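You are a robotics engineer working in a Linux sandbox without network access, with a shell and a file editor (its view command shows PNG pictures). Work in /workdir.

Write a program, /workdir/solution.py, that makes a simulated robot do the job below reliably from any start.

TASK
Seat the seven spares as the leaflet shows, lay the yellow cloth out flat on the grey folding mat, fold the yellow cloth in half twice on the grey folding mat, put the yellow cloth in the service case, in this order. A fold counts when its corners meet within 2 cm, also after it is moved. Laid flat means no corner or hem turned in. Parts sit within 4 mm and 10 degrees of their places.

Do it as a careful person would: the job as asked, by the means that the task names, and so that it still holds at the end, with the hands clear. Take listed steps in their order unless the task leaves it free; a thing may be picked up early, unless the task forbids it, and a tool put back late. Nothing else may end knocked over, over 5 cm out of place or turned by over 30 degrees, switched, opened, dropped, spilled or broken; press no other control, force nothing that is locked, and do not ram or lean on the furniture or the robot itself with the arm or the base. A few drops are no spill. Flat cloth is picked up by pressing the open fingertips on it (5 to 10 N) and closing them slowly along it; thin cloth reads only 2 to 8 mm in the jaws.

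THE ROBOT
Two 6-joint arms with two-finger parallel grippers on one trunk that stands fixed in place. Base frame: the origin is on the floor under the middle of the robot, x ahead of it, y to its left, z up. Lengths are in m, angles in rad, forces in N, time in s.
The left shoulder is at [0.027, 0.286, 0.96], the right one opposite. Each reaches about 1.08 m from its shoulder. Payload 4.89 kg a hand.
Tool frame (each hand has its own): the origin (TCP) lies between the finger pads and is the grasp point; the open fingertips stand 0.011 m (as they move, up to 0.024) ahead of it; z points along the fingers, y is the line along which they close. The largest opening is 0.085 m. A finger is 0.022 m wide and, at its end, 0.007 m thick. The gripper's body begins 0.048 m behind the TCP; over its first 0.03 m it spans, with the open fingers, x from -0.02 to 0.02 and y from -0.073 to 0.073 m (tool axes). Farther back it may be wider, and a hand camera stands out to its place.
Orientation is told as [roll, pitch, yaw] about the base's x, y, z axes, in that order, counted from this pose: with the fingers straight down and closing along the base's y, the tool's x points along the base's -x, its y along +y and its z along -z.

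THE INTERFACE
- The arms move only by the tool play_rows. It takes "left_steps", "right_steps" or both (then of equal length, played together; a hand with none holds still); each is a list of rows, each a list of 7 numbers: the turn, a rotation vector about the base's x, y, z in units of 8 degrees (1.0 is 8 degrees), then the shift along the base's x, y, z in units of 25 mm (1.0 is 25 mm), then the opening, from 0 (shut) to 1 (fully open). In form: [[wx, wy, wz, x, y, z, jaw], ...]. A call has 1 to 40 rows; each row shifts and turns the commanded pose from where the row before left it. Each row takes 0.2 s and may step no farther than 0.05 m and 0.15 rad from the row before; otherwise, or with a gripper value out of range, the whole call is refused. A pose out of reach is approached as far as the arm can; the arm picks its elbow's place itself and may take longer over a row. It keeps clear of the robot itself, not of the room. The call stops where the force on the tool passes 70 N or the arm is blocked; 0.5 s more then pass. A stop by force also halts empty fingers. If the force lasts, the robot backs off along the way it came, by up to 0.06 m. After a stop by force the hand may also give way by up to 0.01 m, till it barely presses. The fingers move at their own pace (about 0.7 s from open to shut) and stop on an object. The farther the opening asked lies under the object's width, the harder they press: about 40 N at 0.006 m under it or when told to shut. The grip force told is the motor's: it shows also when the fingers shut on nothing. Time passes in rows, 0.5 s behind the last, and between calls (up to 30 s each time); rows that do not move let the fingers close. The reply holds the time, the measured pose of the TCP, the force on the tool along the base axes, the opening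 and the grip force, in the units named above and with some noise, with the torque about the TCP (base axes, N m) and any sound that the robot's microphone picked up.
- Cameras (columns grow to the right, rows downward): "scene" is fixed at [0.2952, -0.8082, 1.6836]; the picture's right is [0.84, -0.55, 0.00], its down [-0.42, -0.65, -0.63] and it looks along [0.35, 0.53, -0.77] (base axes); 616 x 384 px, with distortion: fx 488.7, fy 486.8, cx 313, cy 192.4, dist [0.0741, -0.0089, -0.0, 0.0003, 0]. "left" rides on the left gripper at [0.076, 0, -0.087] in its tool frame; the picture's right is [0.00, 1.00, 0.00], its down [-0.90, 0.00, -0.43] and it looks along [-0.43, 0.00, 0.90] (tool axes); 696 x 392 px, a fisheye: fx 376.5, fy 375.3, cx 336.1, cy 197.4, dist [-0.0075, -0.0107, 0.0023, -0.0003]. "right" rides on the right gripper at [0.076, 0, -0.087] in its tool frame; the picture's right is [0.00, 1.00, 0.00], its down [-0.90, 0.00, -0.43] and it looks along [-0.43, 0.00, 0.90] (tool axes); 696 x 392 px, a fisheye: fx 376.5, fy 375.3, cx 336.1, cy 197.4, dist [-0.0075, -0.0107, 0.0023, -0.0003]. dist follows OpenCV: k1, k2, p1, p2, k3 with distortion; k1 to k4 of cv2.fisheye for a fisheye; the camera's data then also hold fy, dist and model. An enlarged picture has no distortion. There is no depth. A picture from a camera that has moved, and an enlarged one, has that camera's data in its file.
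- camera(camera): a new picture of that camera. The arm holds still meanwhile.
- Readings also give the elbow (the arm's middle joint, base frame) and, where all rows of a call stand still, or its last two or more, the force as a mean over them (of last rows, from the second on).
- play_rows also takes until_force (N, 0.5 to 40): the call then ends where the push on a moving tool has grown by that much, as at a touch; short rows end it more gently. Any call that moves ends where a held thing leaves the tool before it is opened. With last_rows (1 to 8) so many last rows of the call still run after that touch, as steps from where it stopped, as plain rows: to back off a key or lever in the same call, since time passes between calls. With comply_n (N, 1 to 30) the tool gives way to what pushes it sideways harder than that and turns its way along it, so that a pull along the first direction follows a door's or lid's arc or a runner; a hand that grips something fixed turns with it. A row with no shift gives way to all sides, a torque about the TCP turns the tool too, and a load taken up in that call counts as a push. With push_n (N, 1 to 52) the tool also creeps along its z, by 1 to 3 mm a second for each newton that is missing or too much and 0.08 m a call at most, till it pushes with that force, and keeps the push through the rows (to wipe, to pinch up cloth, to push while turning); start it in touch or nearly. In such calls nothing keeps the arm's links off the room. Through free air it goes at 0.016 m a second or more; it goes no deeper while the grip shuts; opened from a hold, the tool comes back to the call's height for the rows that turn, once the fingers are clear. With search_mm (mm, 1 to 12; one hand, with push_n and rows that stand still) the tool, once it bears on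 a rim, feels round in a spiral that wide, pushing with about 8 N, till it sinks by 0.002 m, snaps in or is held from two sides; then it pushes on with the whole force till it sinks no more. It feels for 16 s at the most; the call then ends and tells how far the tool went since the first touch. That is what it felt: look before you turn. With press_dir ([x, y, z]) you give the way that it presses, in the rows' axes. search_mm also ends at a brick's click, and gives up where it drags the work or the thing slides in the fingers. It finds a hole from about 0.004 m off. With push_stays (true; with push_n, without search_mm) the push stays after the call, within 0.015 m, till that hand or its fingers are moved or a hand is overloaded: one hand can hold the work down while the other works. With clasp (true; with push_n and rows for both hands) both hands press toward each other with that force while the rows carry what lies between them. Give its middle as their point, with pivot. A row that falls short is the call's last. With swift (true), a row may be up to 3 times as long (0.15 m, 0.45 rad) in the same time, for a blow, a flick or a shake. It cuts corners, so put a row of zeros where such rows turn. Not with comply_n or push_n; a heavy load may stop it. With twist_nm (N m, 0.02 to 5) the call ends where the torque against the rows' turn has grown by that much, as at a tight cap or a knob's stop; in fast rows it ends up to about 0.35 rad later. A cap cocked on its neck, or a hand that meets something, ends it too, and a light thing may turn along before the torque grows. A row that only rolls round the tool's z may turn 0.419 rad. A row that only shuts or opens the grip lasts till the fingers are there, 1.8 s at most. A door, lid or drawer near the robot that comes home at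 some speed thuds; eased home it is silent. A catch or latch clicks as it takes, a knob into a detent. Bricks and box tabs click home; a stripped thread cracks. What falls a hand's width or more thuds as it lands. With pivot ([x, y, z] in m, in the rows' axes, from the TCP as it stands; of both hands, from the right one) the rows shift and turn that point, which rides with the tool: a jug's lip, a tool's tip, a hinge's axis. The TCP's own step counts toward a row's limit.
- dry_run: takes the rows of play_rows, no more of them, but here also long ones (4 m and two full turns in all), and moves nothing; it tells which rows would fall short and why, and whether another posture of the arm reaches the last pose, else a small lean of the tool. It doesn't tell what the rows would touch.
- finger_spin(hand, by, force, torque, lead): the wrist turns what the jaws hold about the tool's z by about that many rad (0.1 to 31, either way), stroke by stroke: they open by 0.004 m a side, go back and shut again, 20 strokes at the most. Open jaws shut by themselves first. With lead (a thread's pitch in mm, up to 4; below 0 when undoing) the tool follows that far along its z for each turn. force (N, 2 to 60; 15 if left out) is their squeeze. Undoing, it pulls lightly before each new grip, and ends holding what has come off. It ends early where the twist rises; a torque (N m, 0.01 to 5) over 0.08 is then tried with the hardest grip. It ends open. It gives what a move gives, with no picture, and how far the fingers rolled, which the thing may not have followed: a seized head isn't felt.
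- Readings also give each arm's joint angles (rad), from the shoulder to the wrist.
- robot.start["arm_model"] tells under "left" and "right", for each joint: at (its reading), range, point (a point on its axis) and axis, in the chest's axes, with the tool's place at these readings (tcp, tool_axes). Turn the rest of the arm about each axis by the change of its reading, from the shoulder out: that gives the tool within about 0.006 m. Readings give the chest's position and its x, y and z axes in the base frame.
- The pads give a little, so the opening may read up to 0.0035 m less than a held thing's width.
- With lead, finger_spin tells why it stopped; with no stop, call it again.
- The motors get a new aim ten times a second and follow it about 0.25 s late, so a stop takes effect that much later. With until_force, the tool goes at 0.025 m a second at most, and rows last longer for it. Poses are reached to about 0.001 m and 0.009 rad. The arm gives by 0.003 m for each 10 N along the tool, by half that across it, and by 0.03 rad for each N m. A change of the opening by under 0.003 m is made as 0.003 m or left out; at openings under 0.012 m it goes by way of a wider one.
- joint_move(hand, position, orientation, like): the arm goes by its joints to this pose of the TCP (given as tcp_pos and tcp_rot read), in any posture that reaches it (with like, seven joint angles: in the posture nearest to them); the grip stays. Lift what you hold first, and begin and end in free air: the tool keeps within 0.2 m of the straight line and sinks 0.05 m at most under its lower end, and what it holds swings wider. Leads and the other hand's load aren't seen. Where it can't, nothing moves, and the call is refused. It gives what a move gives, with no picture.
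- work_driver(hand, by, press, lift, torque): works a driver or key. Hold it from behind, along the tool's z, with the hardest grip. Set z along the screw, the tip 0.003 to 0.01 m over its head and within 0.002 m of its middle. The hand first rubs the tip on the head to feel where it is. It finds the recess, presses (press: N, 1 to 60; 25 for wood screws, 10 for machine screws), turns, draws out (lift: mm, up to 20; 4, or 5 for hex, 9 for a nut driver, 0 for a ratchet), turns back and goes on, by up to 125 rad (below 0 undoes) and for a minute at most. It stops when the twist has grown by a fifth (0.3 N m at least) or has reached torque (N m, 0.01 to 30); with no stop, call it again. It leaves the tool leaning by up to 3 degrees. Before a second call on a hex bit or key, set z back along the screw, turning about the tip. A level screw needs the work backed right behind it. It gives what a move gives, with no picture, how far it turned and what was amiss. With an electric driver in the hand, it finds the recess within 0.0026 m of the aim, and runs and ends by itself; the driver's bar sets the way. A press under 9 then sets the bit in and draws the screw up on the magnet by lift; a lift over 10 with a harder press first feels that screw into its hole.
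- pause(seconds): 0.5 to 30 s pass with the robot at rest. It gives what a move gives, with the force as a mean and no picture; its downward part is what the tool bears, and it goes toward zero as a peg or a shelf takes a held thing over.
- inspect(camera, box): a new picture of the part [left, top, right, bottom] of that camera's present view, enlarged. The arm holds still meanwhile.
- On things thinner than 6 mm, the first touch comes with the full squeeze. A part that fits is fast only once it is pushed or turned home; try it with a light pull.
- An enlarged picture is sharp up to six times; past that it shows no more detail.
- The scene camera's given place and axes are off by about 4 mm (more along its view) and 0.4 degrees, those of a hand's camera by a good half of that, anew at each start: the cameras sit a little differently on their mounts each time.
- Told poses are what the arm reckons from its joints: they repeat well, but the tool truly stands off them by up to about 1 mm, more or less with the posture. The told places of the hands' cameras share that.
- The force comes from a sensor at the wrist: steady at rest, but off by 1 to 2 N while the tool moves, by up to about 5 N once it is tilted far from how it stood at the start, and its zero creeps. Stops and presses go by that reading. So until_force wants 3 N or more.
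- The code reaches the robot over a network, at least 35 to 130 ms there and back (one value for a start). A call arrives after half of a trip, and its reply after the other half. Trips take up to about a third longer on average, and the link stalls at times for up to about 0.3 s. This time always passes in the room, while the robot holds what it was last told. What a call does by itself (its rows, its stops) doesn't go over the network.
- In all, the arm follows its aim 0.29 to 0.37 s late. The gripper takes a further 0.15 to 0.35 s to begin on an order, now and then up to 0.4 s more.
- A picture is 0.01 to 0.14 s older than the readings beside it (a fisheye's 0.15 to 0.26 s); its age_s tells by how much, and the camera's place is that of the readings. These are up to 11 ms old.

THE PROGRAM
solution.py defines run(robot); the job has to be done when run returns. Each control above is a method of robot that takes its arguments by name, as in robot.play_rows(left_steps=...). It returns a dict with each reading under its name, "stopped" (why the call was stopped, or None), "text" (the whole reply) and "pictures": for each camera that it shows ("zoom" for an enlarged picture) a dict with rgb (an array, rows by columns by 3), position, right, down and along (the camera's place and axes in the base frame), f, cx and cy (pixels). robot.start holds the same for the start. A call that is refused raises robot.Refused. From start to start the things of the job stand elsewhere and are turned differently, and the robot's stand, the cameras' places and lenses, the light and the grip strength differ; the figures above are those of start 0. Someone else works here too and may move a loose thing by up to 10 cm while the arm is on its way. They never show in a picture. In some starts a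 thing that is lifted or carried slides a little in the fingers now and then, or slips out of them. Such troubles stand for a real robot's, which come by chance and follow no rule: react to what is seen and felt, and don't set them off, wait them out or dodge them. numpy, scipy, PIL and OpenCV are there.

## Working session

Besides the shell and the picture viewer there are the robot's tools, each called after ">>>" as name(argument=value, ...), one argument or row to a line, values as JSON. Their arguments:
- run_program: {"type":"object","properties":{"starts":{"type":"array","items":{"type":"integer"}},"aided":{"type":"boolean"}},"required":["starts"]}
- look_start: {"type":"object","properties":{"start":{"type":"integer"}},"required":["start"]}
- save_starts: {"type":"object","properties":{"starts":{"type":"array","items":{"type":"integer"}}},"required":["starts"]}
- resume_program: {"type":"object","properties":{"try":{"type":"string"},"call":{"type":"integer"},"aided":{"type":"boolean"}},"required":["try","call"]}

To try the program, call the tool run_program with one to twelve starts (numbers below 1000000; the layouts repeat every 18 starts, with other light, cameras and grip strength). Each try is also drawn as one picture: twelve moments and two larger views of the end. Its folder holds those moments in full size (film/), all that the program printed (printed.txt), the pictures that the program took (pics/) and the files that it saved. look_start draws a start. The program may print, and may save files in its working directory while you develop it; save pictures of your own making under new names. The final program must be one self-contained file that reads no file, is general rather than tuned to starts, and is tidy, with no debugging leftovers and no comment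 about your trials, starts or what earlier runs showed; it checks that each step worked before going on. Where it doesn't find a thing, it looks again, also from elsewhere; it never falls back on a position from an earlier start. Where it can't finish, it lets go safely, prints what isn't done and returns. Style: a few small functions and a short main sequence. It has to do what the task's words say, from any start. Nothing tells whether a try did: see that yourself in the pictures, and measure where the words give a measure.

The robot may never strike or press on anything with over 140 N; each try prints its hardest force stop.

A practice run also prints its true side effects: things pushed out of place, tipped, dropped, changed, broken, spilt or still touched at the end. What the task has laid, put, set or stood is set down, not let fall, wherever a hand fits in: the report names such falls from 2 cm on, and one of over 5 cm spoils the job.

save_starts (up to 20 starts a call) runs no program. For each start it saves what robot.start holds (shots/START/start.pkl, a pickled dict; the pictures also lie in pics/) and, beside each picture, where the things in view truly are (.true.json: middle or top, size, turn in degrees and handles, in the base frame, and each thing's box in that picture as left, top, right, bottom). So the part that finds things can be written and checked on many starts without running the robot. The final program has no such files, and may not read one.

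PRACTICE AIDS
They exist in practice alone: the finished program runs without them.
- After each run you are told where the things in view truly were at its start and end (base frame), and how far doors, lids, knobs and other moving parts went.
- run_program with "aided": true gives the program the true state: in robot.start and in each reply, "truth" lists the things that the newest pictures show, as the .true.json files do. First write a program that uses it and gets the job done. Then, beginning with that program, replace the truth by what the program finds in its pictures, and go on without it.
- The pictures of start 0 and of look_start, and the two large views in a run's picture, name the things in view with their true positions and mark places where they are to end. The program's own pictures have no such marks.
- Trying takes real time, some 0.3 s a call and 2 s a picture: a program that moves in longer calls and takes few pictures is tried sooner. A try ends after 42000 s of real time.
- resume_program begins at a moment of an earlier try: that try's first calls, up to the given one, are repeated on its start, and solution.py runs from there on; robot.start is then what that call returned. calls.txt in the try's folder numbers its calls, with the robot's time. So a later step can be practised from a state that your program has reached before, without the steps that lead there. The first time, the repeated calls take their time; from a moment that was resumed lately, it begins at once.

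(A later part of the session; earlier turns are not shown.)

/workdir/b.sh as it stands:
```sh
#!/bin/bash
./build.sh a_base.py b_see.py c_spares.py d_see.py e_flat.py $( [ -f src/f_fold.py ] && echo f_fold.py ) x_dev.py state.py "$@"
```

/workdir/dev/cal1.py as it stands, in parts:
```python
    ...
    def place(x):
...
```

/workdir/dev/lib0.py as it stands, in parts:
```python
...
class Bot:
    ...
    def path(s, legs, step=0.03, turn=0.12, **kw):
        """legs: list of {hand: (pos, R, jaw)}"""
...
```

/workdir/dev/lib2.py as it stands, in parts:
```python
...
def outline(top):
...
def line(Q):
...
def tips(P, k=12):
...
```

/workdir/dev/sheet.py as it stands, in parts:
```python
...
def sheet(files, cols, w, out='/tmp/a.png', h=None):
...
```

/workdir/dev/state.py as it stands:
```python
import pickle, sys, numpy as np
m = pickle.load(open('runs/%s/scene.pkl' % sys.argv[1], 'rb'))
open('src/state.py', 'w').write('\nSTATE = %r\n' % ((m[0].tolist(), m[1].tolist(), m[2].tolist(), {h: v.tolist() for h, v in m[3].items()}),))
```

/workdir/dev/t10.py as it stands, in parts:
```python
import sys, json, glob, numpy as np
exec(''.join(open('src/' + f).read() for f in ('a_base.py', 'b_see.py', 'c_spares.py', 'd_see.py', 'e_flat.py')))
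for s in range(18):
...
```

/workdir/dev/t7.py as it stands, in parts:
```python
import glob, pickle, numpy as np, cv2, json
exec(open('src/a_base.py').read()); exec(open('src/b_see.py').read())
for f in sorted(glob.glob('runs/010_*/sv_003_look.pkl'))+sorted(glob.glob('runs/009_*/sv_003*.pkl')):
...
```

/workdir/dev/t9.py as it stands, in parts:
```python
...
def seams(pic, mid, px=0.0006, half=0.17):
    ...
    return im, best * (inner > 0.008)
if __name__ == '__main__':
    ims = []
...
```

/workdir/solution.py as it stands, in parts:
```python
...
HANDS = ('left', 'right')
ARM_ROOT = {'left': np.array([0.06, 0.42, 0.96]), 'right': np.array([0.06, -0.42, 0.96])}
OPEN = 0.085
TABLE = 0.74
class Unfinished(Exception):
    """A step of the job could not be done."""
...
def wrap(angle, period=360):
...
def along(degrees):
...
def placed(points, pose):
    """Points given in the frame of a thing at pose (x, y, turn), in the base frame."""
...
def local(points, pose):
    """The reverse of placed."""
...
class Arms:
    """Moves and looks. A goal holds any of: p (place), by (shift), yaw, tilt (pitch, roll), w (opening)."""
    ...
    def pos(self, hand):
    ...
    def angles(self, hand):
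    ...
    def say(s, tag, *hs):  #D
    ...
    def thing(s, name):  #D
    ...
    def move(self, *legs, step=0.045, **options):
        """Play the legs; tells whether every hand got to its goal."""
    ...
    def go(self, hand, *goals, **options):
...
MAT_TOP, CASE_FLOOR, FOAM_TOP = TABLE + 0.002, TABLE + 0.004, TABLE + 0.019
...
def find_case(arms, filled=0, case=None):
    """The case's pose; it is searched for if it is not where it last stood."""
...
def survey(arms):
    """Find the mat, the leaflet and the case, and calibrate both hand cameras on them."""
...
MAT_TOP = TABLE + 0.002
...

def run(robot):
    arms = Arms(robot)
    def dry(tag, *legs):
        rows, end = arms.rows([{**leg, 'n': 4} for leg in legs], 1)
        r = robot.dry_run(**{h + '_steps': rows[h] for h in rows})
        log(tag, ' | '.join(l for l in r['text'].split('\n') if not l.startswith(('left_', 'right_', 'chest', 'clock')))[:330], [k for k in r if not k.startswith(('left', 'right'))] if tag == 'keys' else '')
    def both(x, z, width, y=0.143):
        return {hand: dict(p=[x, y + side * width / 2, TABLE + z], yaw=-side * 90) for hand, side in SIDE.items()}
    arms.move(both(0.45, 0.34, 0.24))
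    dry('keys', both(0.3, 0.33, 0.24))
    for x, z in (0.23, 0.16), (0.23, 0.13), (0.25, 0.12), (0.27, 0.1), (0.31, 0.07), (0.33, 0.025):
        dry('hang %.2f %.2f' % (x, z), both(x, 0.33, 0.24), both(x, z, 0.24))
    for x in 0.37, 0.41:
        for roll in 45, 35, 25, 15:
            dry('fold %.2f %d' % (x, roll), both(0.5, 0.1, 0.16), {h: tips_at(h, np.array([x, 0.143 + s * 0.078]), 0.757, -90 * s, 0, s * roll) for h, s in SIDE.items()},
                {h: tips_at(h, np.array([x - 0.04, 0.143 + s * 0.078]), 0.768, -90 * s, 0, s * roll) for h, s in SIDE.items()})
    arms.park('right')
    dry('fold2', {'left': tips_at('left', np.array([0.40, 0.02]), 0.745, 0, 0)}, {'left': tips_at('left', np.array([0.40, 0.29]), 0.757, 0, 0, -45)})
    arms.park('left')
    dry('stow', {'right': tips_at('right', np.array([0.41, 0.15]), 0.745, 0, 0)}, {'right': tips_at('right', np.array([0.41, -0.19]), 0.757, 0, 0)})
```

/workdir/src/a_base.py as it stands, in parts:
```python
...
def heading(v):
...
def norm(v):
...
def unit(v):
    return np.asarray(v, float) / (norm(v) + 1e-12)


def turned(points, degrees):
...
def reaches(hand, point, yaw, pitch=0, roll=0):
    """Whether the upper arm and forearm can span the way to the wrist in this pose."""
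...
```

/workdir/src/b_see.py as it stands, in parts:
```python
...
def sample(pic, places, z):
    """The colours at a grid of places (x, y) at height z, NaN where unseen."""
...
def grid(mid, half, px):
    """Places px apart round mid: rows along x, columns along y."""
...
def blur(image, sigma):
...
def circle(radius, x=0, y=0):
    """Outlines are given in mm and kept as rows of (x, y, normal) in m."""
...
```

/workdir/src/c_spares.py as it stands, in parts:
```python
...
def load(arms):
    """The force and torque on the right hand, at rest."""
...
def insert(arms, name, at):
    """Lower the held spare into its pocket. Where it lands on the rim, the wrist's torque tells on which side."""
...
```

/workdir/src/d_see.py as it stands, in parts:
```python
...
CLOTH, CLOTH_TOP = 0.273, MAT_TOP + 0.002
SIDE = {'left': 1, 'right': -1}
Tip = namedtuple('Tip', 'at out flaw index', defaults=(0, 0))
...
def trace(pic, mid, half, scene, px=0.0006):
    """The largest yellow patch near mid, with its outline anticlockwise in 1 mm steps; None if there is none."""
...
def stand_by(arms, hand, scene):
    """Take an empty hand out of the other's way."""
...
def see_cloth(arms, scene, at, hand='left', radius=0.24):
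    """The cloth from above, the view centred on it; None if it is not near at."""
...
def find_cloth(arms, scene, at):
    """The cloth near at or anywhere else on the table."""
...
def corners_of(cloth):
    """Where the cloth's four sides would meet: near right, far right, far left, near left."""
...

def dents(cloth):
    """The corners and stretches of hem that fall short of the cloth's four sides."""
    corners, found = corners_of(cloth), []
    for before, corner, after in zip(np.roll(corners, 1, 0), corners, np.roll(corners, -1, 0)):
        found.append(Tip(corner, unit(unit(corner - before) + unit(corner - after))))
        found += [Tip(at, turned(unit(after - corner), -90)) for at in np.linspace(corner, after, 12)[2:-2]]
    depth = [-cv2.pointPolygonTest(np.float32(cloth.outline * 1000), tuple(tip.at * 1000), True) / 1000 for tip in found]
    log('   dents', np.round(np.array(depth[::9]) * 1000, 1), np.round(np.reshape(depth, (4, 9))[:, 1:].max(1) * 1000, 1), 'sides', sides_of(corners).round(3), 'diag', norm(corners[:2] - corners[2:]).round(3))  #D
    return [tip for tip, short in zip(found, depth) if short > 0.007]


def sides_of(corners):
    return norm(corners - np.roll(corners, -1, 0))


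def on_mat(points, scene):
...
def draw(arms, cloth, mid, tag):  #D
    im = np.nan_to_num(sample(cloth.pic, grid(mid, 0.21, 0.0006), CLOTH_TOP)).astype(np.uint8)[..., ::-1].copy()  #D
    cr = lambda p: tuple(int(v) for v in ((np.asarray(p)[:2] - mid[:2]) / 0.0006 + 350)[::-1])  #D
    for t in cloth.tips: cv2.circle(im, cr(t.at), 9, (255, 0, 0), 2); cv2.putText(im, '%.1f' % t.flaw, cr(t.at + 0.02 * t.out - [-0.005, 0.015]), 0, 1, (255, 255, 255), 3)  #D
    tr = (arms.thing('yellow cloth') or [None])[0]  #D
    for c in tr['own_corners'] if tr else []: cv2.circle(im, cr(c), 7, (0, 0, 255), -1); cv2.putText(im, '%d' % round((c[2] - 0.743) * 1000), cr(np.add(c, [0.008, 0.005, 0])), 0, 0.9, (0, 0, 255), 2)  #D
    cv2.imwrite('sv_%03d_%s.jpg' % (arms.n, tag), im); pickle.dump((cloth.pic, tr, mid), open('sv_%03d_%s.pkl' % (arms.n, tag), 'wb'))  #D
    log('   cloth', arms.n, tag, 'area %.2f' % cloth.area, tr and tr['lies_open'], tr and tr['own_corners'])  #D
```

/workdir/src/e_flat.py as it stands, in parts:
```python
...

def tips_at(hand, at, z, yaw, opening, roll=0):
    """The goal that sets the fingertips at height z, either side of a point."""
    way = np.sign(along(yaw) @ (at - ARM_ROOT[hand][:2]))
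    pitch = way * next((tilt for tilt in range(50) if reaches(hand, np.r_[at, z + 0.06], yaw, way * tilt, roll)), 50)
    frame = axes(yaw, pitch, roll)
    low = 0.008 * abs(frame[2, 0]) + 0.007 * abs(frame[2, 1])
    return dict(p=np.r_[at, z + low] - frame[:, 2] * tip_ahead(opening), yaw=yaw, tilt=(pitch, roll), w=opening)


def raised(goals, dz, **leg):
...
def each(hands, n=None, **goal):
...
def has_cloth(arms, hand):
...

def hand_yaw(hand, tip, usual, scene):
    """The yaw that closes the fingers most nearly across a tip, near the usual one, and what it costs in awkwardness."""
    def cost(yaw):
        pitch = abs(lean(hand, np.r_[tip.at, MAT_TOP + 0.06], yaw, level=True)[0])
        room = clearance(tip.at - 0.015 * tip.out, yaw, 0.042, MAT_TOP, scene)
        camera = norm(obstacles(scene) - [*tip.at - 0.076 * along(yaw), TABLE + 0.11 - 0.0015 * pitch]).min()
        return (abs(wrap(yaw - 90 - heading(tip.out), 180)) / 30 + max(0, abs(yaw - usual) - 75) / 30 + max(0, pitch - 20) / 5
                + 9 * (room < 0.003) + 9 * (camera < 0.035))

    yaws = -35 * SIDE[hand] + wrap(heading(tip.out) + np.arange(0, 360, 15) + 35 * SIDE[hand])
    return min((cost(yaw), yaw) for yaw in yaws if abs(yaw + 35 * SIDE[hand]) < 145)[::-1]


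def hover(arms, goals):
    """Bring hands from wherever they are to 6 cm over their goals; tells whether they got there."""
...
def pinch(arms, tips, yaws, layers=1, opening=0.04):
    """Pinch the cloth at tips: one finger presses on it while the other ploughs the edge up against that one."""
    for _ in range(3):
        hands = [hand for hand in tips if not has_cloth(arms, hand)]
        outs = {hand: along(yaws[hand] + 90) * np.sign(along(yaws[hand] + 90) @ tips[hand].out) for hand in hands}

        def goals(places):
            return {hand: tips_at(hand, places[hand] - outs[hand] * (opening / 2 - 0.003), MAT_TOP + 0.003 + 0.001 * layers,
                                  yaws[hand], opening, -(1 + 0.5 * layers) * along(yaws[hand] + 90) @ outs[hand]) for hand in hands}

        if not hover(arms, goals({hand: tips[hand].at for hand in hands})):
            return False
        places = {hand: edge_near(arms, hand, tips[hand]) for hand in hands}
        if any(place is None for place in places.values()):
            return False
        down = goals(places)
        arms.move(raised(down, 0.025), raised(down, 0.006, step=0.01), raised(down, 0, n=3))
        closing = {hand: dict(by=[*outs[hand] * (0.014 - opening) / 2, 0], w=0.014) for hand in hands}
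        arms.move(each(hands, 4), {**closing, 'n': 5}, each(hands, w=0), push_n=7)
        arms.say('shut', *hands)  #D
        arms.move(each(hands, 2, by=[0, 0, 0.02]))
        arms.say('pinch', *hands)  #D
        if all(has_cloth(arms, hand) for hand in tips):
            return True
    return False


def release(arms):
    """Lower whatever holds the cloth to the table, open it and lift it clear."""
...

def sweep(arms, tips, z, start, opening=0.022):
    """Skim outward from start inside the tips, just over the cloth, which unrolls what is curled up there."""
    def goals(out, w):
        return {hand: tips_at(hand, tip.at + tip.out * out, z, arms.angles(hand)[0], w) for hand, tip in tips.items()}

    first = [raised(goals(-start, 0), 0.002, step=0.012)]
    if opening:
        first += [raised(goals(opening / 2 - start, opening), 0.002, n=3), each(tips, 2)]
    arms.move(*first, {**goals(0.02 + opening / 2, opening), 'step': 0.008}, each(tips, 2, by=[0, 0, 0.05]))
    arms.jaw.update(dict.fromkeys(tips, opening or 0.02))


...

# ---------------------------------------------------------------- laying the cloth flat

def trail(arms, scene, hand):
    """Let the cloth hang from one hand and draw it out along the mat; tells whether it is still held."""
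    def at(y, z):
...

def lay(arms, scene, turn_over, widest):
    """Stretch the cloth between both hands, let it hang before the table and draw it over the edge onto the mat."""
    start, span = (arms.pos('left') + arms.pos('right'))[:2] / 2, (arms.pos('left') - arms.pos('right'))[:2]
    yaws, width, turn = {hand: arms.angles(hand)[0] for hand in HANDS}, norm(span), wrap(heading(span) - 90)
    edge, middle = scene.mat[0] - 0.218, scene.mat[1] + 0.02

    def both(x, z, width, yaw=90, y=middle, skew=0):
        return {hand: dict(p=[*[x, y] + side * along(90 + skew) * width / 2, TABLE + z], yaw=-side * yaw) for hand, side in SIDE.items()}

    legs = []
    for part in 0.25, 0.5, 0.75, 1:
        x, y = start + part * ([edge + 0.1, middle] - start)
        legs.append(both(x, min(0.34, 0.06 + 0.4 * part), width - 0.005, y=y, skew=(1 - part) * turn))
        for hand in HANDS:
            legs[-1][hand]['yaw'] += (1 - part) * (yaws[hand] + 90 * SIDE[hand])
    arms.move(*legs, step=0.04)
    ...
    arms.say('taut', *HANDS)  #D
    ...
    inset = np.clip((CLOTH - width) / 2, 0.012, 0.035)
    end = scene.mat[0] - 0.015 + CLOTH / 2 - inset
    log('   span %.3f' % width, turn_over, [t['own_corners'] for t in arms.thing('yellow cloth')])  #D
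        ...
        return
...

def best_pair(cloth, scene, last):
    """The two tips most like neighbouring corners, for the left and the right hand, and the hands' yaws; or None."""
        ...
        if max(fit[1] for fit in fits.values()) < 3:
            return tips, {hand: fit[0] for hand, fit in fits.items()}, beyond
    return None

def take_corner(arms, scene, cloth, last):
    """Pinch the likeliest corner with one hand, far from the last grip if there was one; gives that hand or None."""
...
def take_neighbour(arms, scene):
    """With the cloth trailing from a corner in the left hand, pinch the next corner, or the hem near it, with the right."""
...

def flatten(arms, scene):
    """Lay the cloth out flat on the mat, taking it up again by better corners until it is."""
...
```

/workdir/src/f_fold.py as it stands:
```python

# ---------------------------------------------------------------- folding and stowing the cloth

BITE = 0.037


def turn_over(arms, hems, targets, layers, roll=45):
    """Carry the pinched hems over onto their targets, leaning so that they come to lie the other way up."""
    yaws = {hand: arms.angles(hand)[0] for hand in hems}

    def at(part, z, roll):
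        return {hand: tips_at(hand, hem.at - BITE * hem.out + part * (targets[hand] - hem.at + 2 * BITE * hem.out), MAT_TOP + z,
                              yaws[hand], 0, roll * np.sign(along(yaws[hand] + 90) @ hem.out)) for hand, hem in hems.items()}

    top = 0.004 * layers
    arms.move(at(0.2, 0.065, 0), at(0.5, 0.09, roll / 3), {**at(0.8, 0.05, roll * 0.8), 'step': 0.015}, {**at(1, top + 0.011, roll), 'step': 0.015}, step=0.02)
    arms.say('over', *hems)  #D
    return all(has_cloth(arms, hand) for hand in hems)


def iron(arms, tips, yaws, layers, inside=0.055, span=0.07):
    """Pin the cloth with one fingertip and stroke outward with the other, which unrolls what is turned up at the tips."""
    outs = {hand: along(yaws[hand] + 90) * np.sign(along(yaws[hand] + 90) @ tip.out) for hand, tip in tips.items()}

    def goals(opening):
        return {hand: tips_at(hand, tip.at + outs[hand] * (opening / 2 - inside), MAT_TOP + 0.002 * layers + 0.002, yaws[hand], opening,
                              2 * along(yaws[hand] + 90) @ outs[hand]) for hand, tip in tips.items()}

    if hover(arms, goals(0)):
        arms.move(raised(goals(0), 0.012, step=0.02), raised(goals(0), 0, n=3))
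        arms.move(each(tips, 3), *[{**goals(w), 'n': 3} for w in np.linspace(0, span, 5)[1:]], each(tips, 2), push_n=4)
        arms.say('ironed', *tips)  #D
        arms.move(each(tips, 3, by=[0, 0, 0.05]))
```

View /tmp/a.png

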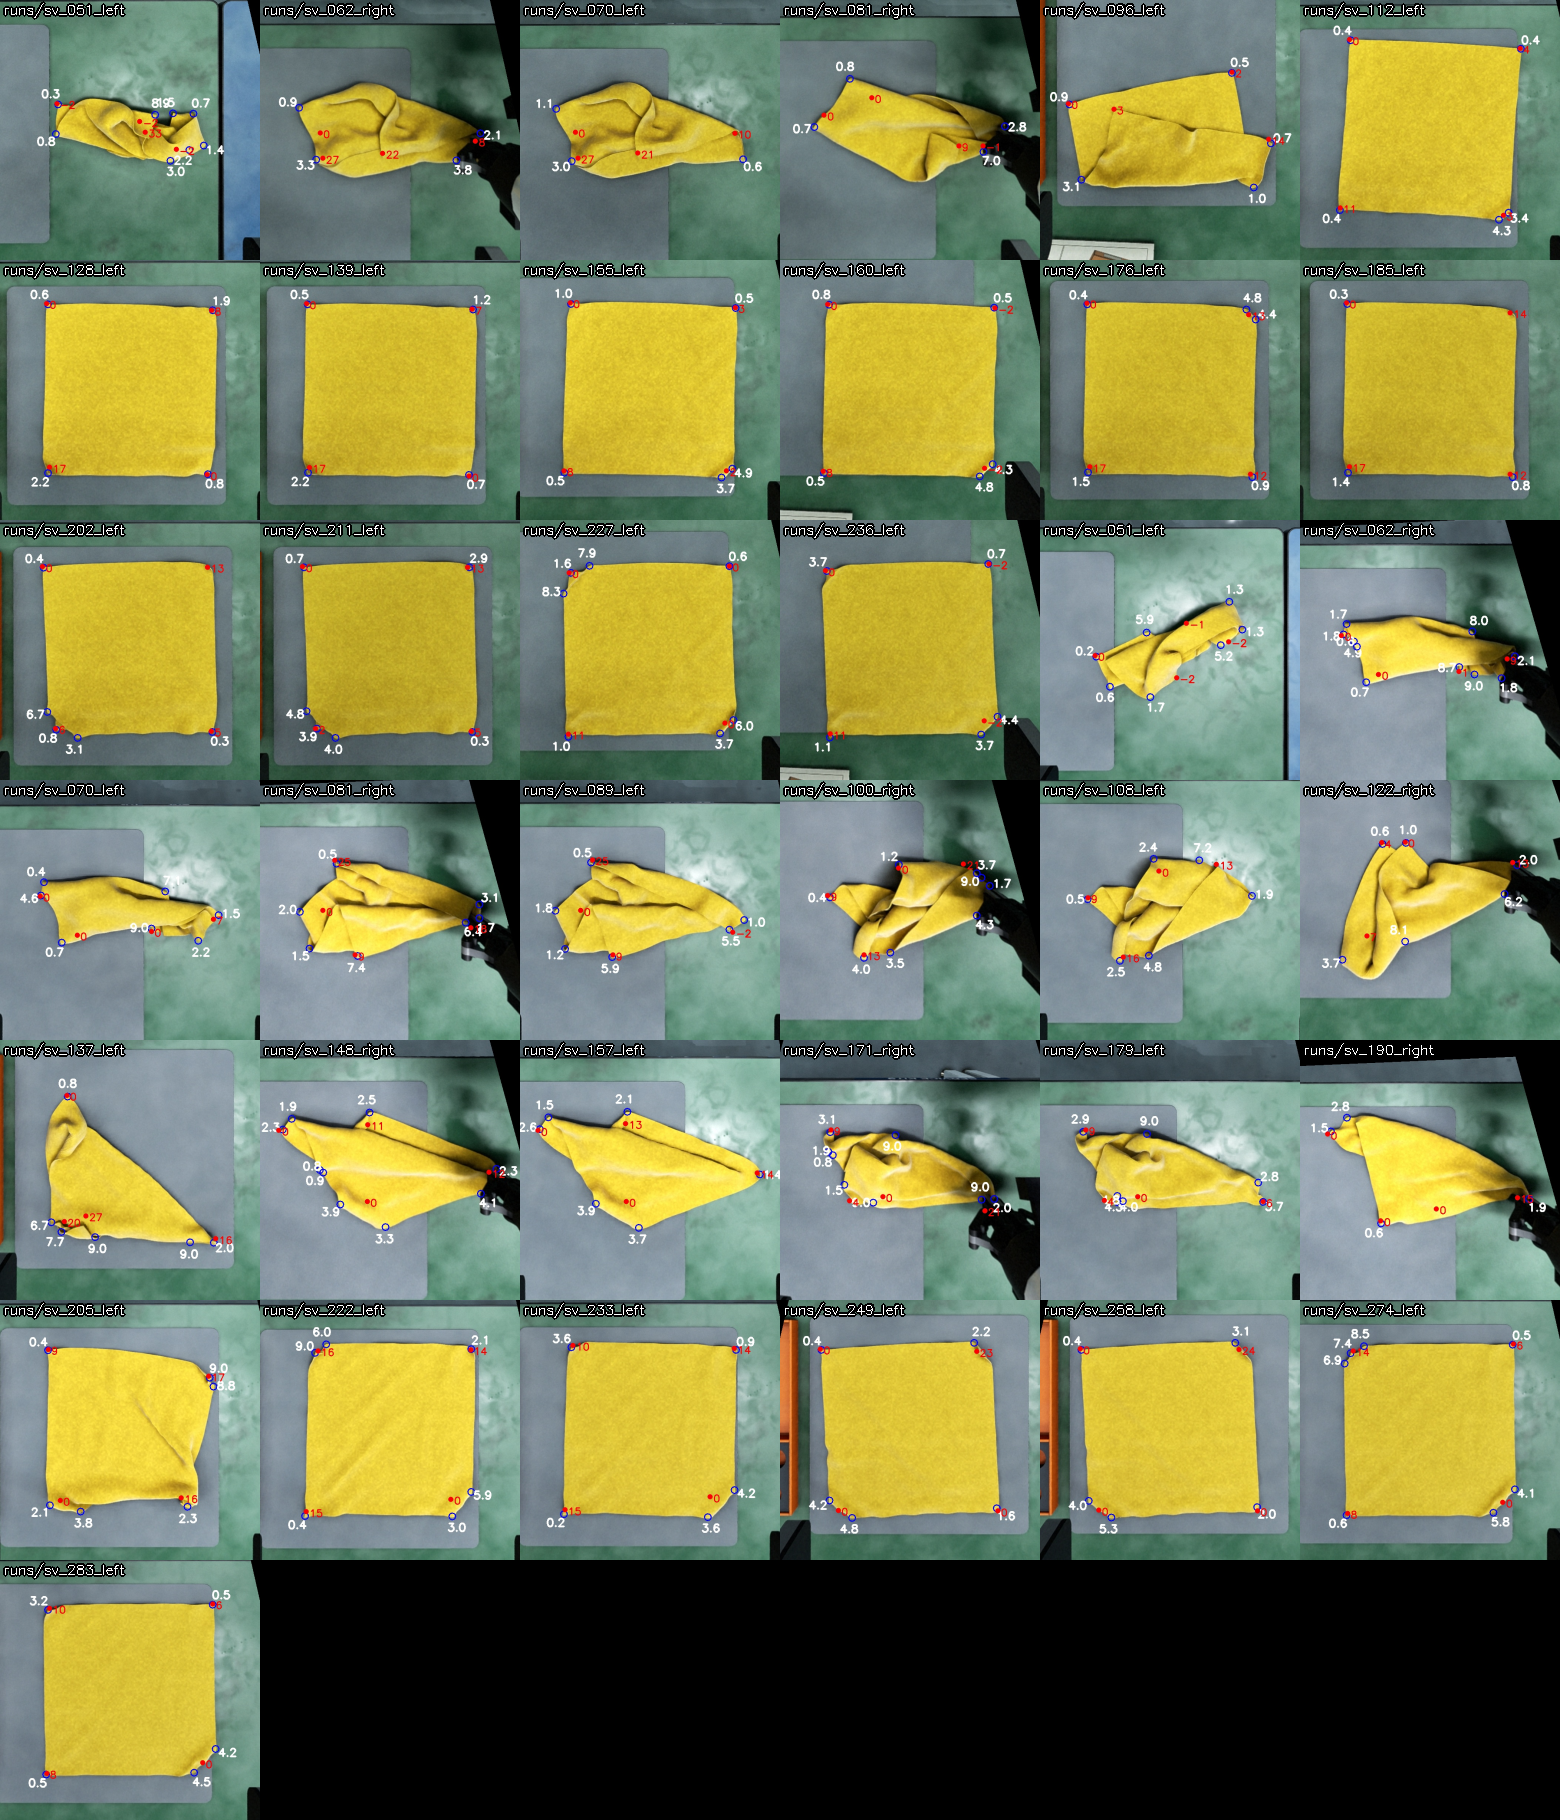

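```bash
cd /workdir; cp -r src /tmp/src_bak_1300; python3 - <<'EOF'
import re
p='src/a_base.py'; s=open(p).read()
s=s.replace("return np.asarray(v, float) / (norm(v) + 1e-12)","return np.asarray(v, float) / (norm(v)[..., None] + 1e-12)")
open(p,'w').write(s)
p='src/d_see.py'; s=open(p).read()
a=s.index('def dents(cloth):'); b=s.index('def sides_of(corners):')
s=s[:a]+'''def seams(cloth, px=0.0006):
    """Places inside the outline where an edge that lies on top shows as a line."""
    places = grid(cloth.outline.mean(0), 0.18, px)
    inside = cv2.fillPoly(np.zeros(places.shape[:2], np.uint8), [np.int32((cloth.outline - places[0, 0])[:, ::-1] / px)], 1)
    depth = cv2.distanceTransform(inside, cv2.DIST_L2, 3) * px
    shade, core = np.log(np.nan_to_num(sample(cloth.pic, places, CLOTH_TOP)[..., :2].mean(-1)) + 10), np.float32(depth > 0.003)
    shade, lines = core * (shade - blur(core * shade, 8) / (blur(core, 8) + 1e-6)), 0
    for turn in range(0, 180, 15):
        u, v = np.moveaxis(turned(np.dstack(np.mgrid[-20:21, -20:21]), turn), -1, 0)
        bell = np.exp(-(u / 10) ** 2 - (v / 1.7) ** 2)
        step, ridge = v * bell, (v ** 2 - np.average(v ** 2, weights=bell)) * bell
        lines = np.maximum(lines, np.hypot(*[cv2.filter2D(shade, -1, kernel / abs(kernel).sum()) for kernel in (step, ridge)]))
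    return places[(depth > 0.006) & (lines > 3.5 * np.median(lines[depth > 0.006]))]


def flaws(cloth, limit=0.012):
    """The corners and stretches of hem that are turned in; each one's flaw tells how far in it reaches."""
    corners, points = corners_of(cloth), np.vstack([cloth.outline, seams(cloth)])
    outs = turned(unit(np.roll(corners, -1, 0) - corners), -90)
    depths = ((corners - points[:, None]) * outs).sum(-1)
    size = depths.min(1) * (1 + (np.arange(len(points)) < len(cloth.outline))) * (depths.min(1) < 0.06)
    found = []
    while size.max() > limit:
        k = size.argmax()
        sides = depths[k] < depths[k].min() + 0.025
        found.append(Tip(points[k] + depths[k, sides] @ outs[sides], unit(outs[sides].sum(0)), size[k] * np.sqrt(sides.sum())))
        size[norm(points - points[k]) < 0.05] = 0
    log('   flaws', [(t.at.round(3).tolist(), round(heading(t.out)), round(t.flaw * 1000)) for t in found], 'sides', sides_of(corners).round(4), 'diag', norm(corners[:2] - corners[2:]).round(3))  #D
    return found


'''+s[b:]
open(p,'w').write(s)
EOF
cat > dev/t11.py <<'EOF'
import sys, pickle, glob, numpy as np, cv2
sys.path.insert(0, 'dev'); from sheet import sheet
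exec(''.join(open('src/' + f).read() for f in ('a_base.py', 'b_see.py', 'c_spares.py', 'd_see.py')))
log = lambda *a: None
off_limits = lambda p, s: np.zeros(p.shape[:2], bool)
def show(f, lo=0.85, hi=2):
    pic, tr, mid = pickle.load(open(f, 'rb'))
    c = trace(pic, mid, 0.22, None)
    if c is None or not lo < c.area < hi: return
    half = 0.17 if c.area > 0.4 else 0.1
    im = np.nan_to_num(sample(pic, grid(mid, half, 0.0006), CLOTH_TOP)).astype(np.uint8)[..., ::-1].copy()
    cr = lambda p: tuple(int(v) for v in ((np.asarray(p)[:2] - mid[:2] + half) / 0.0006)[::-1])
    for p in seams(c):
        q = cr(p)
        if 0 <= min(q) and max(q) < len(im): im[q[1], q[0]] = (255, 0, 255)
    cv2.polylines(im, [np.int32([cr(p) for p in corners_of(c)])], True, (255, 255, 255), 1)
    for t in flaws(c): cv2.arrowedLine(im, cr(t.at - t.out * t.flaw), cr(t.at), (255, 0, 0), 3)
    for p in tr['own_corners'] if tr else []: cv2.circle(im, cr(p), 5, (0, 0, 255), -1); cv2.putText(im, '%d' % round((p[2] - 0.743) * 1000), cr(np.add(p, [0.008, 0.005, 0])), 0, 0.9, (0, 0, 255), 2)
    cv2.putText(im, f.split('/')[-2][-7:] + f.split('/')[-1][2:6] + ' %s' % (tr and tr['lies_open']), (5, 25), 0, 0.8, (255, 255, 255), 2)
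    cv2.putText(im, str((sides_of(corners_of(c)) * 1000).round().astype(int)), (5, len(im) - 8), 0, 0.8, (255, 255, 255), 2)
    return im
if __name__ == '__main__':
    ims = [im for im in (show(f, float(sys.argv[1]), float(sys.argv[2])) for f in sys.argv[3:]) if im is not None]
    print(len(ims)); sheet(ims[:42], 7, 260)
EOF
time python3 dev/t11.py 0.85 2 runs/031_start{0,1,13,14,16,3}/sv_*.pkl; python3 dev/t10.py
```

```text
57
0 [ 0.688 -0.007] leaf None L 0 R [0, 0, 0, 0, 0] f2 0 0 stow 0 ironfar 0 0
1 [0.788 0.143] leaf None L 0 R [31, 21, 17, -31, -21] f2 0 0 stow 0 ironfar 0 9
2 [0.638 0.143] leaf None L 0 R [0, 0, 0, 0, 0] f2 0 0 stow 0 ironfar 0 0
3 [0.788 0.093] leaf None L 0 R [19, 13, 10, -19, -13] f2 0 0 stow 0 ironfar 0 4
4 [ 0.738 -0.007] leaf None L 0 R [0, 0, 0, 0, 0] f2 0 0 stow 0 ironfar 0 0
5 [0.688 0.093] leaf [ 0.3  -0.24] L 0 R [0, 0, 0, 0, 0] f2 0 0 stow 0 ironfar 0 0
6 [ 0.738 -0.007] leaf None L 0 R [0, 0, 0, 0, 0] f2 0 0 stow 0 ironfar 0 0
7 [0.738 0.043] leaf None L 0 R [0, 0, 0, 0, 0] f2 0 0 stow 0 ironfar 0 0
8 [ 0.788 -0.007] leaf None L 0 R [0, 0, 0, 0, 0] f2 0 0 stow 0 ironfar 16 0
9 [0.688 0.043] leaf [ 0.31 -0.22] L 0 R [0, 0, 0, 0, 0] f2 0 0 stow 0 ironfar 0 0
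10 [0.688 0.043] leaf None L 0 R [0, 0, 0, 0, 0] f2 0 0 stow 0 ironfar 0 0
11 [0.688 0.043] leaf None L 0 R [0, 0, 0, 0, 0] f2 0 0 stow 0 ironfar 0 0
12 [0.738 0.043] leaf None L 0 R [0, 0, 0, 0, 0] f2 0 0 stow 0 ironfar 0 0
13 [0.738 0.193] leaf None L 0 R [19, 14, 12, -19, -14] f2 0 0 stow 0 ironfar 0 5
14 [0.688 0.193] leaf None L 0 R [2, 1, 1, -2, -1] f2 0 0 stow 0 ironfar 0 0
15 [ 0.688 -0.007] leaf None L 0 R [0, 0, 0, 0, 0] f2 0 0 stow 0 ironfar 0 0
16 [0.788 0.093] leaf None L 0 R [19, 13, 10, -19, -13] f2 0 0 stow 0 ironfar 0 4
17 [0.488 0.143] leaf [ 0.32 -0.3 ] L 0 R [0, 0, 0, 0, 0] f2 0 0 stow 0 ironfar 0 0
real	0m44.509s
user	0m41.256s
sys	0m3.212s
```

View /tmp/a.png

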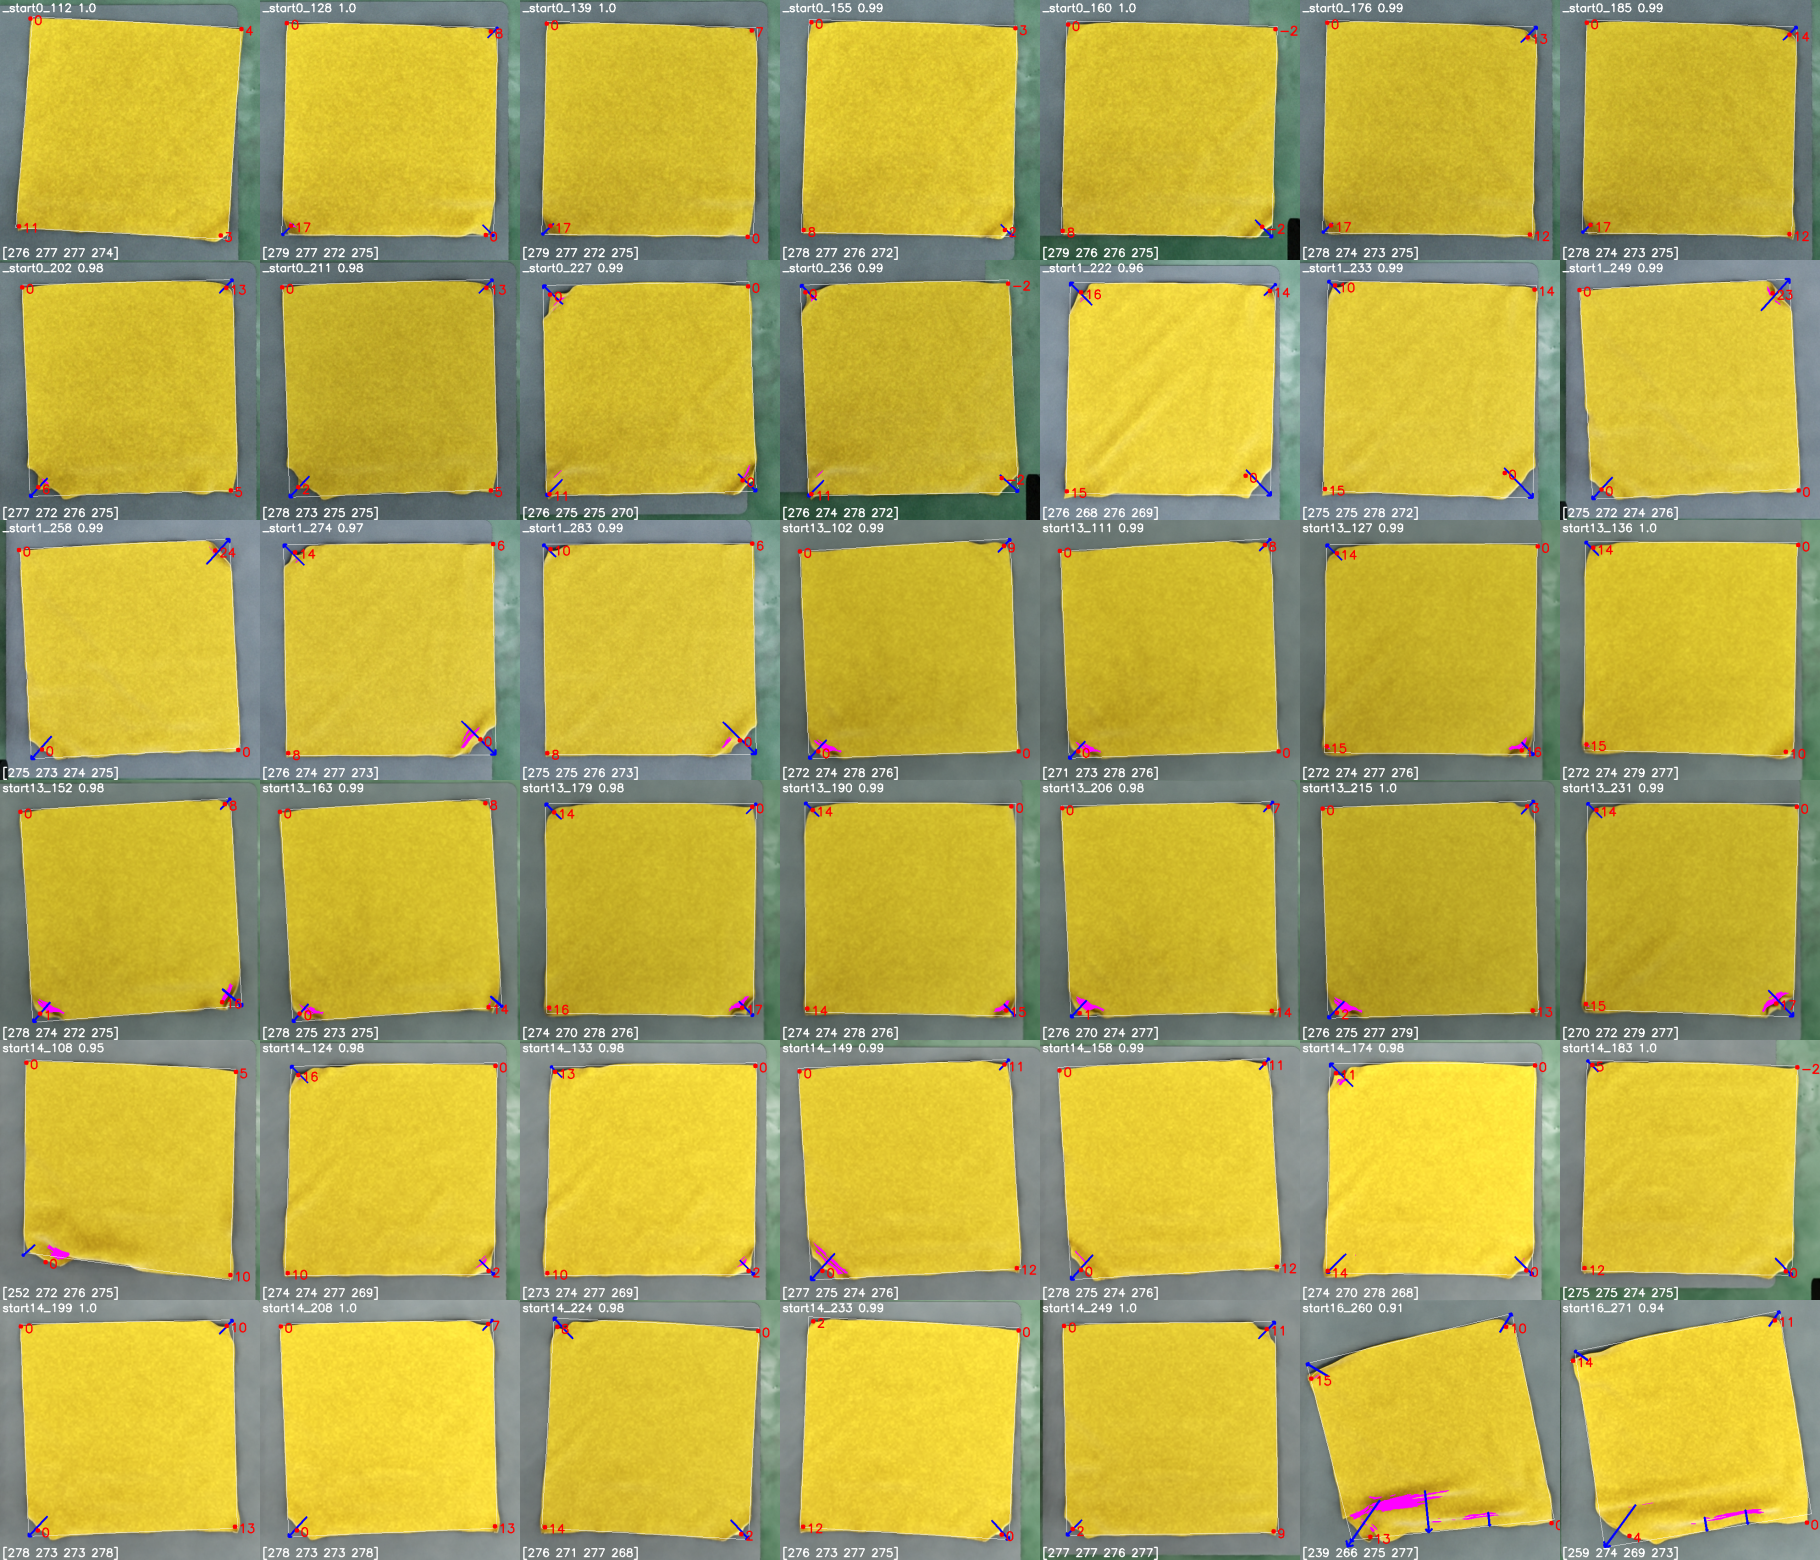

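```bash
cd /workdir; python3 - <<'EOF'
p='src/e_flat.py'; s=open(p).read()
a=s.index('def sweep(arms'); b=s.index('# ---------------------------------------------------------------- laying')
s=s[:a]+'''def iron(arms, tips, yaws, layers):
    """Pin the cloth with one fingertip and stroke outward with the other, which unrolls what is turned up at the tips."""
    outs = {hand: closing_way(yaws[hand], tip) for hand, tip in tips.items()}
    inside = np.clip(max(tip.flaw for tip in tips.values()) + 0.025, 0.055, 0.09)

    def goals(opening):
        return {hand: tips_at(hand, tip.at + outs[hand] * (opening / 2 - inside), MAT_TOP + 0.002 * layers + 0.002, yaws[hand], opening,
                              2 * along(yaws[hand] + 90) @ outs[hand]) for hand, tip in tips.items()}

    if hover(arms, goals(0)):
        arms.move(raised(goals(0), 0.012, step=0.02), raised(goals(0), 0, n=3))
        stroke_out = [{**goals(opening), 'n': 3} for opening in np.linspace(0, min(0.08, inside + 0.015), 5)[1:]]
        arms.move(each(tips, 3), *stroke_out, each(tips, 2), push_n=4)
        arms.say('ironed', *tips)  #D
        arms.move(each(tips, 3, by=[0, 0, 0.05]))


def nearer_hand(at, scene):
    return 'left' if at[1] > scene.mat[1] - 0.2 and norm(at - ARM_ROOT['left'][:2]) < norm(at - ARM_ROOT['right'][:2]) + 0.15 else 'right'


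def smooth(arms, scene, tips, layers=1):
    """Iron at each of the tips in turn."""
    for tip in sorted(tips, key=lambda tip: (tip.at[1] > scene.mat[1] - 0.05, heading(tip.out))):
        hand = 'left' if tip.at[1] > scene.mat[1] - 0.05 else 'right'
        yaw, cost = hand_yaw(hand, tip._replace(at=tip.at + 0.01 * tip.out), arms.angles(hand)[0], scene)
        stand_by(arms, HANDS[hand == 'left'], scene)
        log('   iron', hand, tip, round(yaw), round(cost, 1))  #D
        if cost < 6:
            iron(arms, {hand: tip}, {hand: yaw}, layers)


def slide(arms, scene, corners):
    """Drag the flat cloth to its place under the open fingertips, if it lies askew or off that place."""
    middle, turn = corners.mean(0), wrap(heading(corners[1] + corners[2] - corners[0] - corners[3]) - scene.mat[2])
    shift = cloth_place(scene) - middle
    log('   off', shift, turn)  #D
    if norm(shift) < 0.012 and abs(turn) < 5:
        return False
    lead = 0.06 * unit(shift)
    start = {'left': tips_at('left', middle + lead, MAT_TOP + 0.004, turn, OPEN)}
    stand_by(arms, 'right', scene)
    if hover(arms, start):
        arms.move(raised(start, 0.012, step=0.02), raised(start, 0, n=3))
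        end = tips_at('left', middle + shift + turned(lead, -turn), MAT_TOP + 0.004, 0, OPEN)
        arms.move(each(start, 3), {'left': end, 'n': 8 + int(norm(shift) / 0.005)}, each(start, 2), push_n=3)
        arms.say('slid', 'left')  #D
        arms.go('left', dict(by=[0, 0, 0.05]))
    return True


'''+s[b:]
s=s.replace('''def hand_yaw(hand''','''def closing_way(yaw, tip):
    """The line along which the fingers close at a yaw, pointing outward at a tip."""
    return along(yaw + 90) * np.sign(along(yaw + 90) @ tip.out)


def hand_yaw(hand''')
s=s.replace("outs = {hand: along(yaws[hand] + 90) * np.sign(along(yaws[hand] + 90) @ tips[hand].out) for hand in hands}","outs = {hand: closing_way(yaws[hand], tips[hand]) for hand in hands}")
a=s.index("    edge, middle = scene.mat[0] - 0.218"); b=s.index("    def both(")
s=s[:a]+"    edge, middle = scene.mat[0] - 0.218, cloth_place(scene)[1]\n\n"+s[b:]
a=s.index("    end = scene.mat[0] - 0.015"); b=s.index("def best_pair")
s=s[:a]+'''    end = cloth_place(scene)[0] + CLOTH / 2 - inset
    log('   span %.3f' % width, [t['own_corners'] for t in arms.thing('yellow cloth')])  #D
    if all(has_cloth(arms, hand) for hand in HANDS):
        arms.move(both(edge - 0.04, 0.33, width), both(edge - 0.04, np.interp(edge, [0.27, 0.35], [0.14, 0.08]), width))
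        arms.move(both(edge + 0.05, 0.07, width), step=0.04)
    arms.move({**both(end - 0.08, 0.05, width), 'step': 0.035}, {**both(end, 0.04, width - 0.004, 45), 'step': 0.02})
    arms.say('laid', *HANDS)  #D


'''+s[b:]
s=s.replace("def lay(arms, scene, turn_over, widest):","def lay(arms, scene, widest):")
s=s.replace("return tips, {hand: fit[0] for hand, fit in fits.items()}, beyond","return tips, {hand: fit[0] for hand, fit in fits.items()}")
a=s.index("def flatten(arms")
s=s[:a]+'''def lies_flat(arms, scene, cloth):
    """Centre and iron a cloth that is nearly open; gives it as it then lies, and whether that is flat on the mat."""
    for attempt in range(3):
        if sides_of(corners_of(cloth)).min() < CLOTH - 0.045:
            return cloth, False
        if slide(arms, scene, corners_of(cloth)):
            cloth = find_cloth(arms, scene, cloth_place(scene))
        found = flaws(cloth)
        curled = [tip for tip in corner_tips(cloth) if not attempt and all(norm(tip.at - other.at) > 0.03 for other in found)]
        smooth(arms, scene, found + curled)
        cloth = find_cloth(arms, scene, cloth_place(scene))
        if cloth.area < 0.85:
            return cloth, False
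        left = flaws(cloth, FLAT)
        if not left and abs(sides_of(corners_of(cloth)) - CLOTH - 0.004).max() < 0.011 and on_mat(cloth.outline, scene):
            return cloth, True
        if sum(tip.flaw for tip in left) > 0.8 * sum(tip.flaw for tip in found):
            break
    return cloth, False


def flatten(arms, scene, at):
    """Lay the cloth out flat on the mat, taking it up again by better corners until it is."""
    last, areas = [], [0]
    for _ in range(24):
        cloth = find_cloth(arms, scene, at)
        at = cloth_place(scene)
        if cloth.area > 0.9:
            cloth, flat = lies_flat(arms, scene, cloth)
            if flat:
                return cloth
        gaining = cloth.area > 0.5 and (len(areas) < 3 or cloth.area > min(0.85, max(areas[:-1]) + 0.05))
        pair = gaining and best_pair(cloth, scene, last)
        areas = areas + [cloth.area] if pair else [0]
        if pair:
            if pinch(arms, *pair):
                lay(arms, scene, 0.25 if cloth.area > 0.85 else 0.3)
        else:
            hand = take_corner(arms, scene, cloth, last if len(last) == 1 else [])
            if hand and trail(arms, scene, hand) and hand == 'left' and take_neighbour(arms, scene):
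                lay(arms, scene, 0.3)
        last = [arms.pos(hand)[:2] for hand in HANDS if arms.pos(hand)[2] < TABLE + 0.12]
        release(arms)
    raise Unfinished('the cloth could not be laid flat')
'''
s=s.replace("def tips_at(",'''FLAT = 0.02


def cloth_place(scene):
    """Where the flat cloth's middle is to be: on the mat, a little toward where both arms reach best."""
    return scene.mat[:2] + [np.clip(0.3 * (0.6 - scene.mat[0]), -0.02, 0.02), 0.005]


def tips_at(''',1)
open(p,'w').write(s)

p='src/d_see.py'; s=open(p).read()
s=s.replace('''def seams(cloth''','''def corner_tips(cloth):
    corners = corners_of(cloth)
    return [Tip(at, unit(unit(at - a) + unit(at - b))) for a, at, b in zip(np.roll(corners, 1, 0), corners, np.roll(corners, -1, 0))]


def seams(cloth''')
open(p,'w').write(s)

open('src/f_fold.py','w').write('''

# ---------------------------------------------------------------- folding and stowing the cloth

BITE = 0.037


def turn_over(arms, hems, targets, layers):
    """Carry the pinched hems over onto their targets, leaning so that they come to lie the other way up."""
    yaws = {hand: arms.angles(hand)[0] for hand in hems}

    def at(part, z, roll):
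        return {hand: tips_at(hand, hem.at - BITE * hem.out + part * (targets[hand] - hem.at + 2 * BITE * hem.out), MAT_TOP + z,
                              yaws[hand], 0, roll * np.sign(along(yaws[hand] + 90) @ hem.out)) for hand, hem in hems.items()}

    arms.move(at(0.2, 0.065, 0), step=0.02)
    if all(has_cloth(arms, hand) for hand in hems):
        arms.move(at(0.5, 0.09, 15), {**at(0.8, 0.05, 36), 'step': 0.015}, {**at(1, 0.004 * layers + 0.011, 45), 'step': 0.015}, step=0.02)
        arms.say('over', *hems)  #D
        if all(has_cloth(arms, hand) for hand in hems):
            return True
        arms.move(at(0.5, 0.09, 15), at(0.2, 0.05, 0), step=0.02)
    arms.move(at(0, 0.012, 0), step=0.015)
    release(arms)
    return False


def lay_off(arms, hands, way):
    """Open wide without dragging the cloth, and brush the pinched hem down along the way it came."""
    arms.move(each(hands, 4, w=0.04, by=[*-0.014 * way, 0.012]), each(hands, 5), each(hands, 5, by=[*0.05 * way, 0]),
              each(hands, 3), each(hands, 3, by=[0, 0, 0.05]))


def fold(arms, scene, cloth, layers):
    """Fold the flat cloth from far to near (from near to far close to the robot), or the doubled one from right to left."""
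    near_right, far_right, far_left, near_left = corners_of(cloth)
    if layers == 2:
        moving, still, parts = (near_right, far_right), (near_left, far_left), dict(left=0.5)
    else:
        moving, still, parts = (far_right, far_left), (near_right, near_left), dict(left=0.78, right=0.22)
        if scene.mat[0] < 0.58:
            moving, still = still, moving
    out = unit(sum(moving) - sum(still))
    hems = {hand: Tip(moving[0] + part * (moving[1] - moving[0]), out) for hand, part in parts.items()}
    targets = {hand: still[0] + part * (still[1] - still[0]) for hand, part in parts.items()}
    yaws = {hand: wrap(heading(out) + 135, 180) - 45 if layers == 2 else wrap(heading(out), 180) - 90 * SIDE[hand] for hand in hems}
    if layers == 1 and abs(tips_at('right', hems['right'].at, MAT_TOP, yaws['right'], 0)['tilt'][0]) > 8:
        yaws['right'] = yaws['left']
    if not (pinch(arms, hems, yaws, layers) and turn_over(arms, hems, targets, layers)):
        release(arms)
        return None
    lay_off(arms, hems, -out)
    iron(arms, {hand: Tip(targets[hand], -out) for hand in hems}, yaws, 2 * layers)
    cloth = find_cloth(arms, scene, sum(still) / 2 + CLOTH / 4 * out)
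    found = flaws(cloth)
    truth_gaps(arms)  #D
    if found:
        smooth(arms, scene, found, 2 * layers)
        cloth = find_cloth(arms, scene, cloth.outline.mean(0))
        flaws(cloth)
        truth_gaps(arms)  #D
    return cloth


def stow(arms, scene, cloth):
    """Draw the folded cloth by its crease over the case's rim and lay it in the large compartment."""
    stand_by(arms, 'left', scene)
    scene.case = find_case(arms, scene.filled, scene.case)
    near_right, far_right, _, _ = corners_of(cloth)
    crease = Tip((near_right + far_right) / 2, turned(unit(far_right - near_right), -90))
    if not pinch(arms, {'right': crease}, {'right': wrap(heading(crease.out) + 90)}, 6, 0.036):
        release(arms)
        return False

    def over(y, z):
        return tips_at('right', placed([-0.059, y - 0.036], scene.case), z, scene.case[2], 0)

    arms.go('right', tips_at('right', crease.at + 0.02 * crease.out, MAT_TOP + 0.06, arms.angles('right')[0], 0),
            over(0.11, MAT_TOP + 0.06), step=0.02)
    arms.go('right', over(0.02, CASE_FLOOR + 0.05), over(0, CASE_FLOOR + 0.025), over(0, CASE_FLOOR + 0.01), step=0.015)
    arms.say('stowed', 'right')  #D
    arms.move(each(['right'], 5, w=0.05, by=[*-0.018 * along(scene.case[2] + 90), 0]), each(['right'], 3), each(['right'], 5, by=[0, 0, 0.08]))
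    cloth = see_cloth(arms, scene, placed([-0.059, 0], scene.case), 'right', 0.14)
    if cloth: flaws(cloth); log('   in case', local(cloth.outline, scene.case).min(0), local(cloth.outline, scene.case).max(0)); truth_gaps(arms)  #D
    return True


def truth_gaps(arms):  #D
    for t in arms.thing('yellow cloth'):  #D
        C = np.array(t['own_corners']); log('   GAPS', [round(norm(C[i] - C[j]) * 1000) for i, j in ((0, 1), (2, 3), (1, 2), (3, 0), (0, 2), (1, 3))], 'z', ((C[:, 2] - 0.743) * 1000).round(), t['lies_open'])  #D
''')
open('src/m_cloth.py','w').write('''

def run(robot):
    arms = Arms(robot)
    try:
        scene = survey(arms); scene.filled = 7
        pickle.dump((scene.mat, scene.leaflet, scene.case, arms.mount), open('scene.pkl', 'wb'))
        cloth = flatten(arms, scene, placed([0, 0.28], scene.mat))
        log('FLAT', arms.n, arms.reading['clock'])
        cloth = fold(arms, scene, cloth, 1)
        log('FOLD1', arms.n, bool(cloth))
        cloth = cloth and fold(arms, scene, cloth, 2)
        log('FOLD2', arms.n, bool(cloth))
        log('STOW', cloth and stow(arms, scene, cloth), arms.n, arms.reading['clock'])
    except Unfinished as e:
        print('not done:', e); log('not done', e)
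    except Exception:
        import traceback; log(traceback.format_exc()); print('BUG')
''')
EOF
./b.sh m_cloth.py; python3 -m pyflakes solution.py 2>&1 | head; python3 -c "
exec(open('solution.py').read())
for h in (-90,-85,-95): print(wrap(h+135,180)-45)
"
```

```text
1404 solution.py
python3.13: No module named pyflakes
0.0
5.0
-5.0
```

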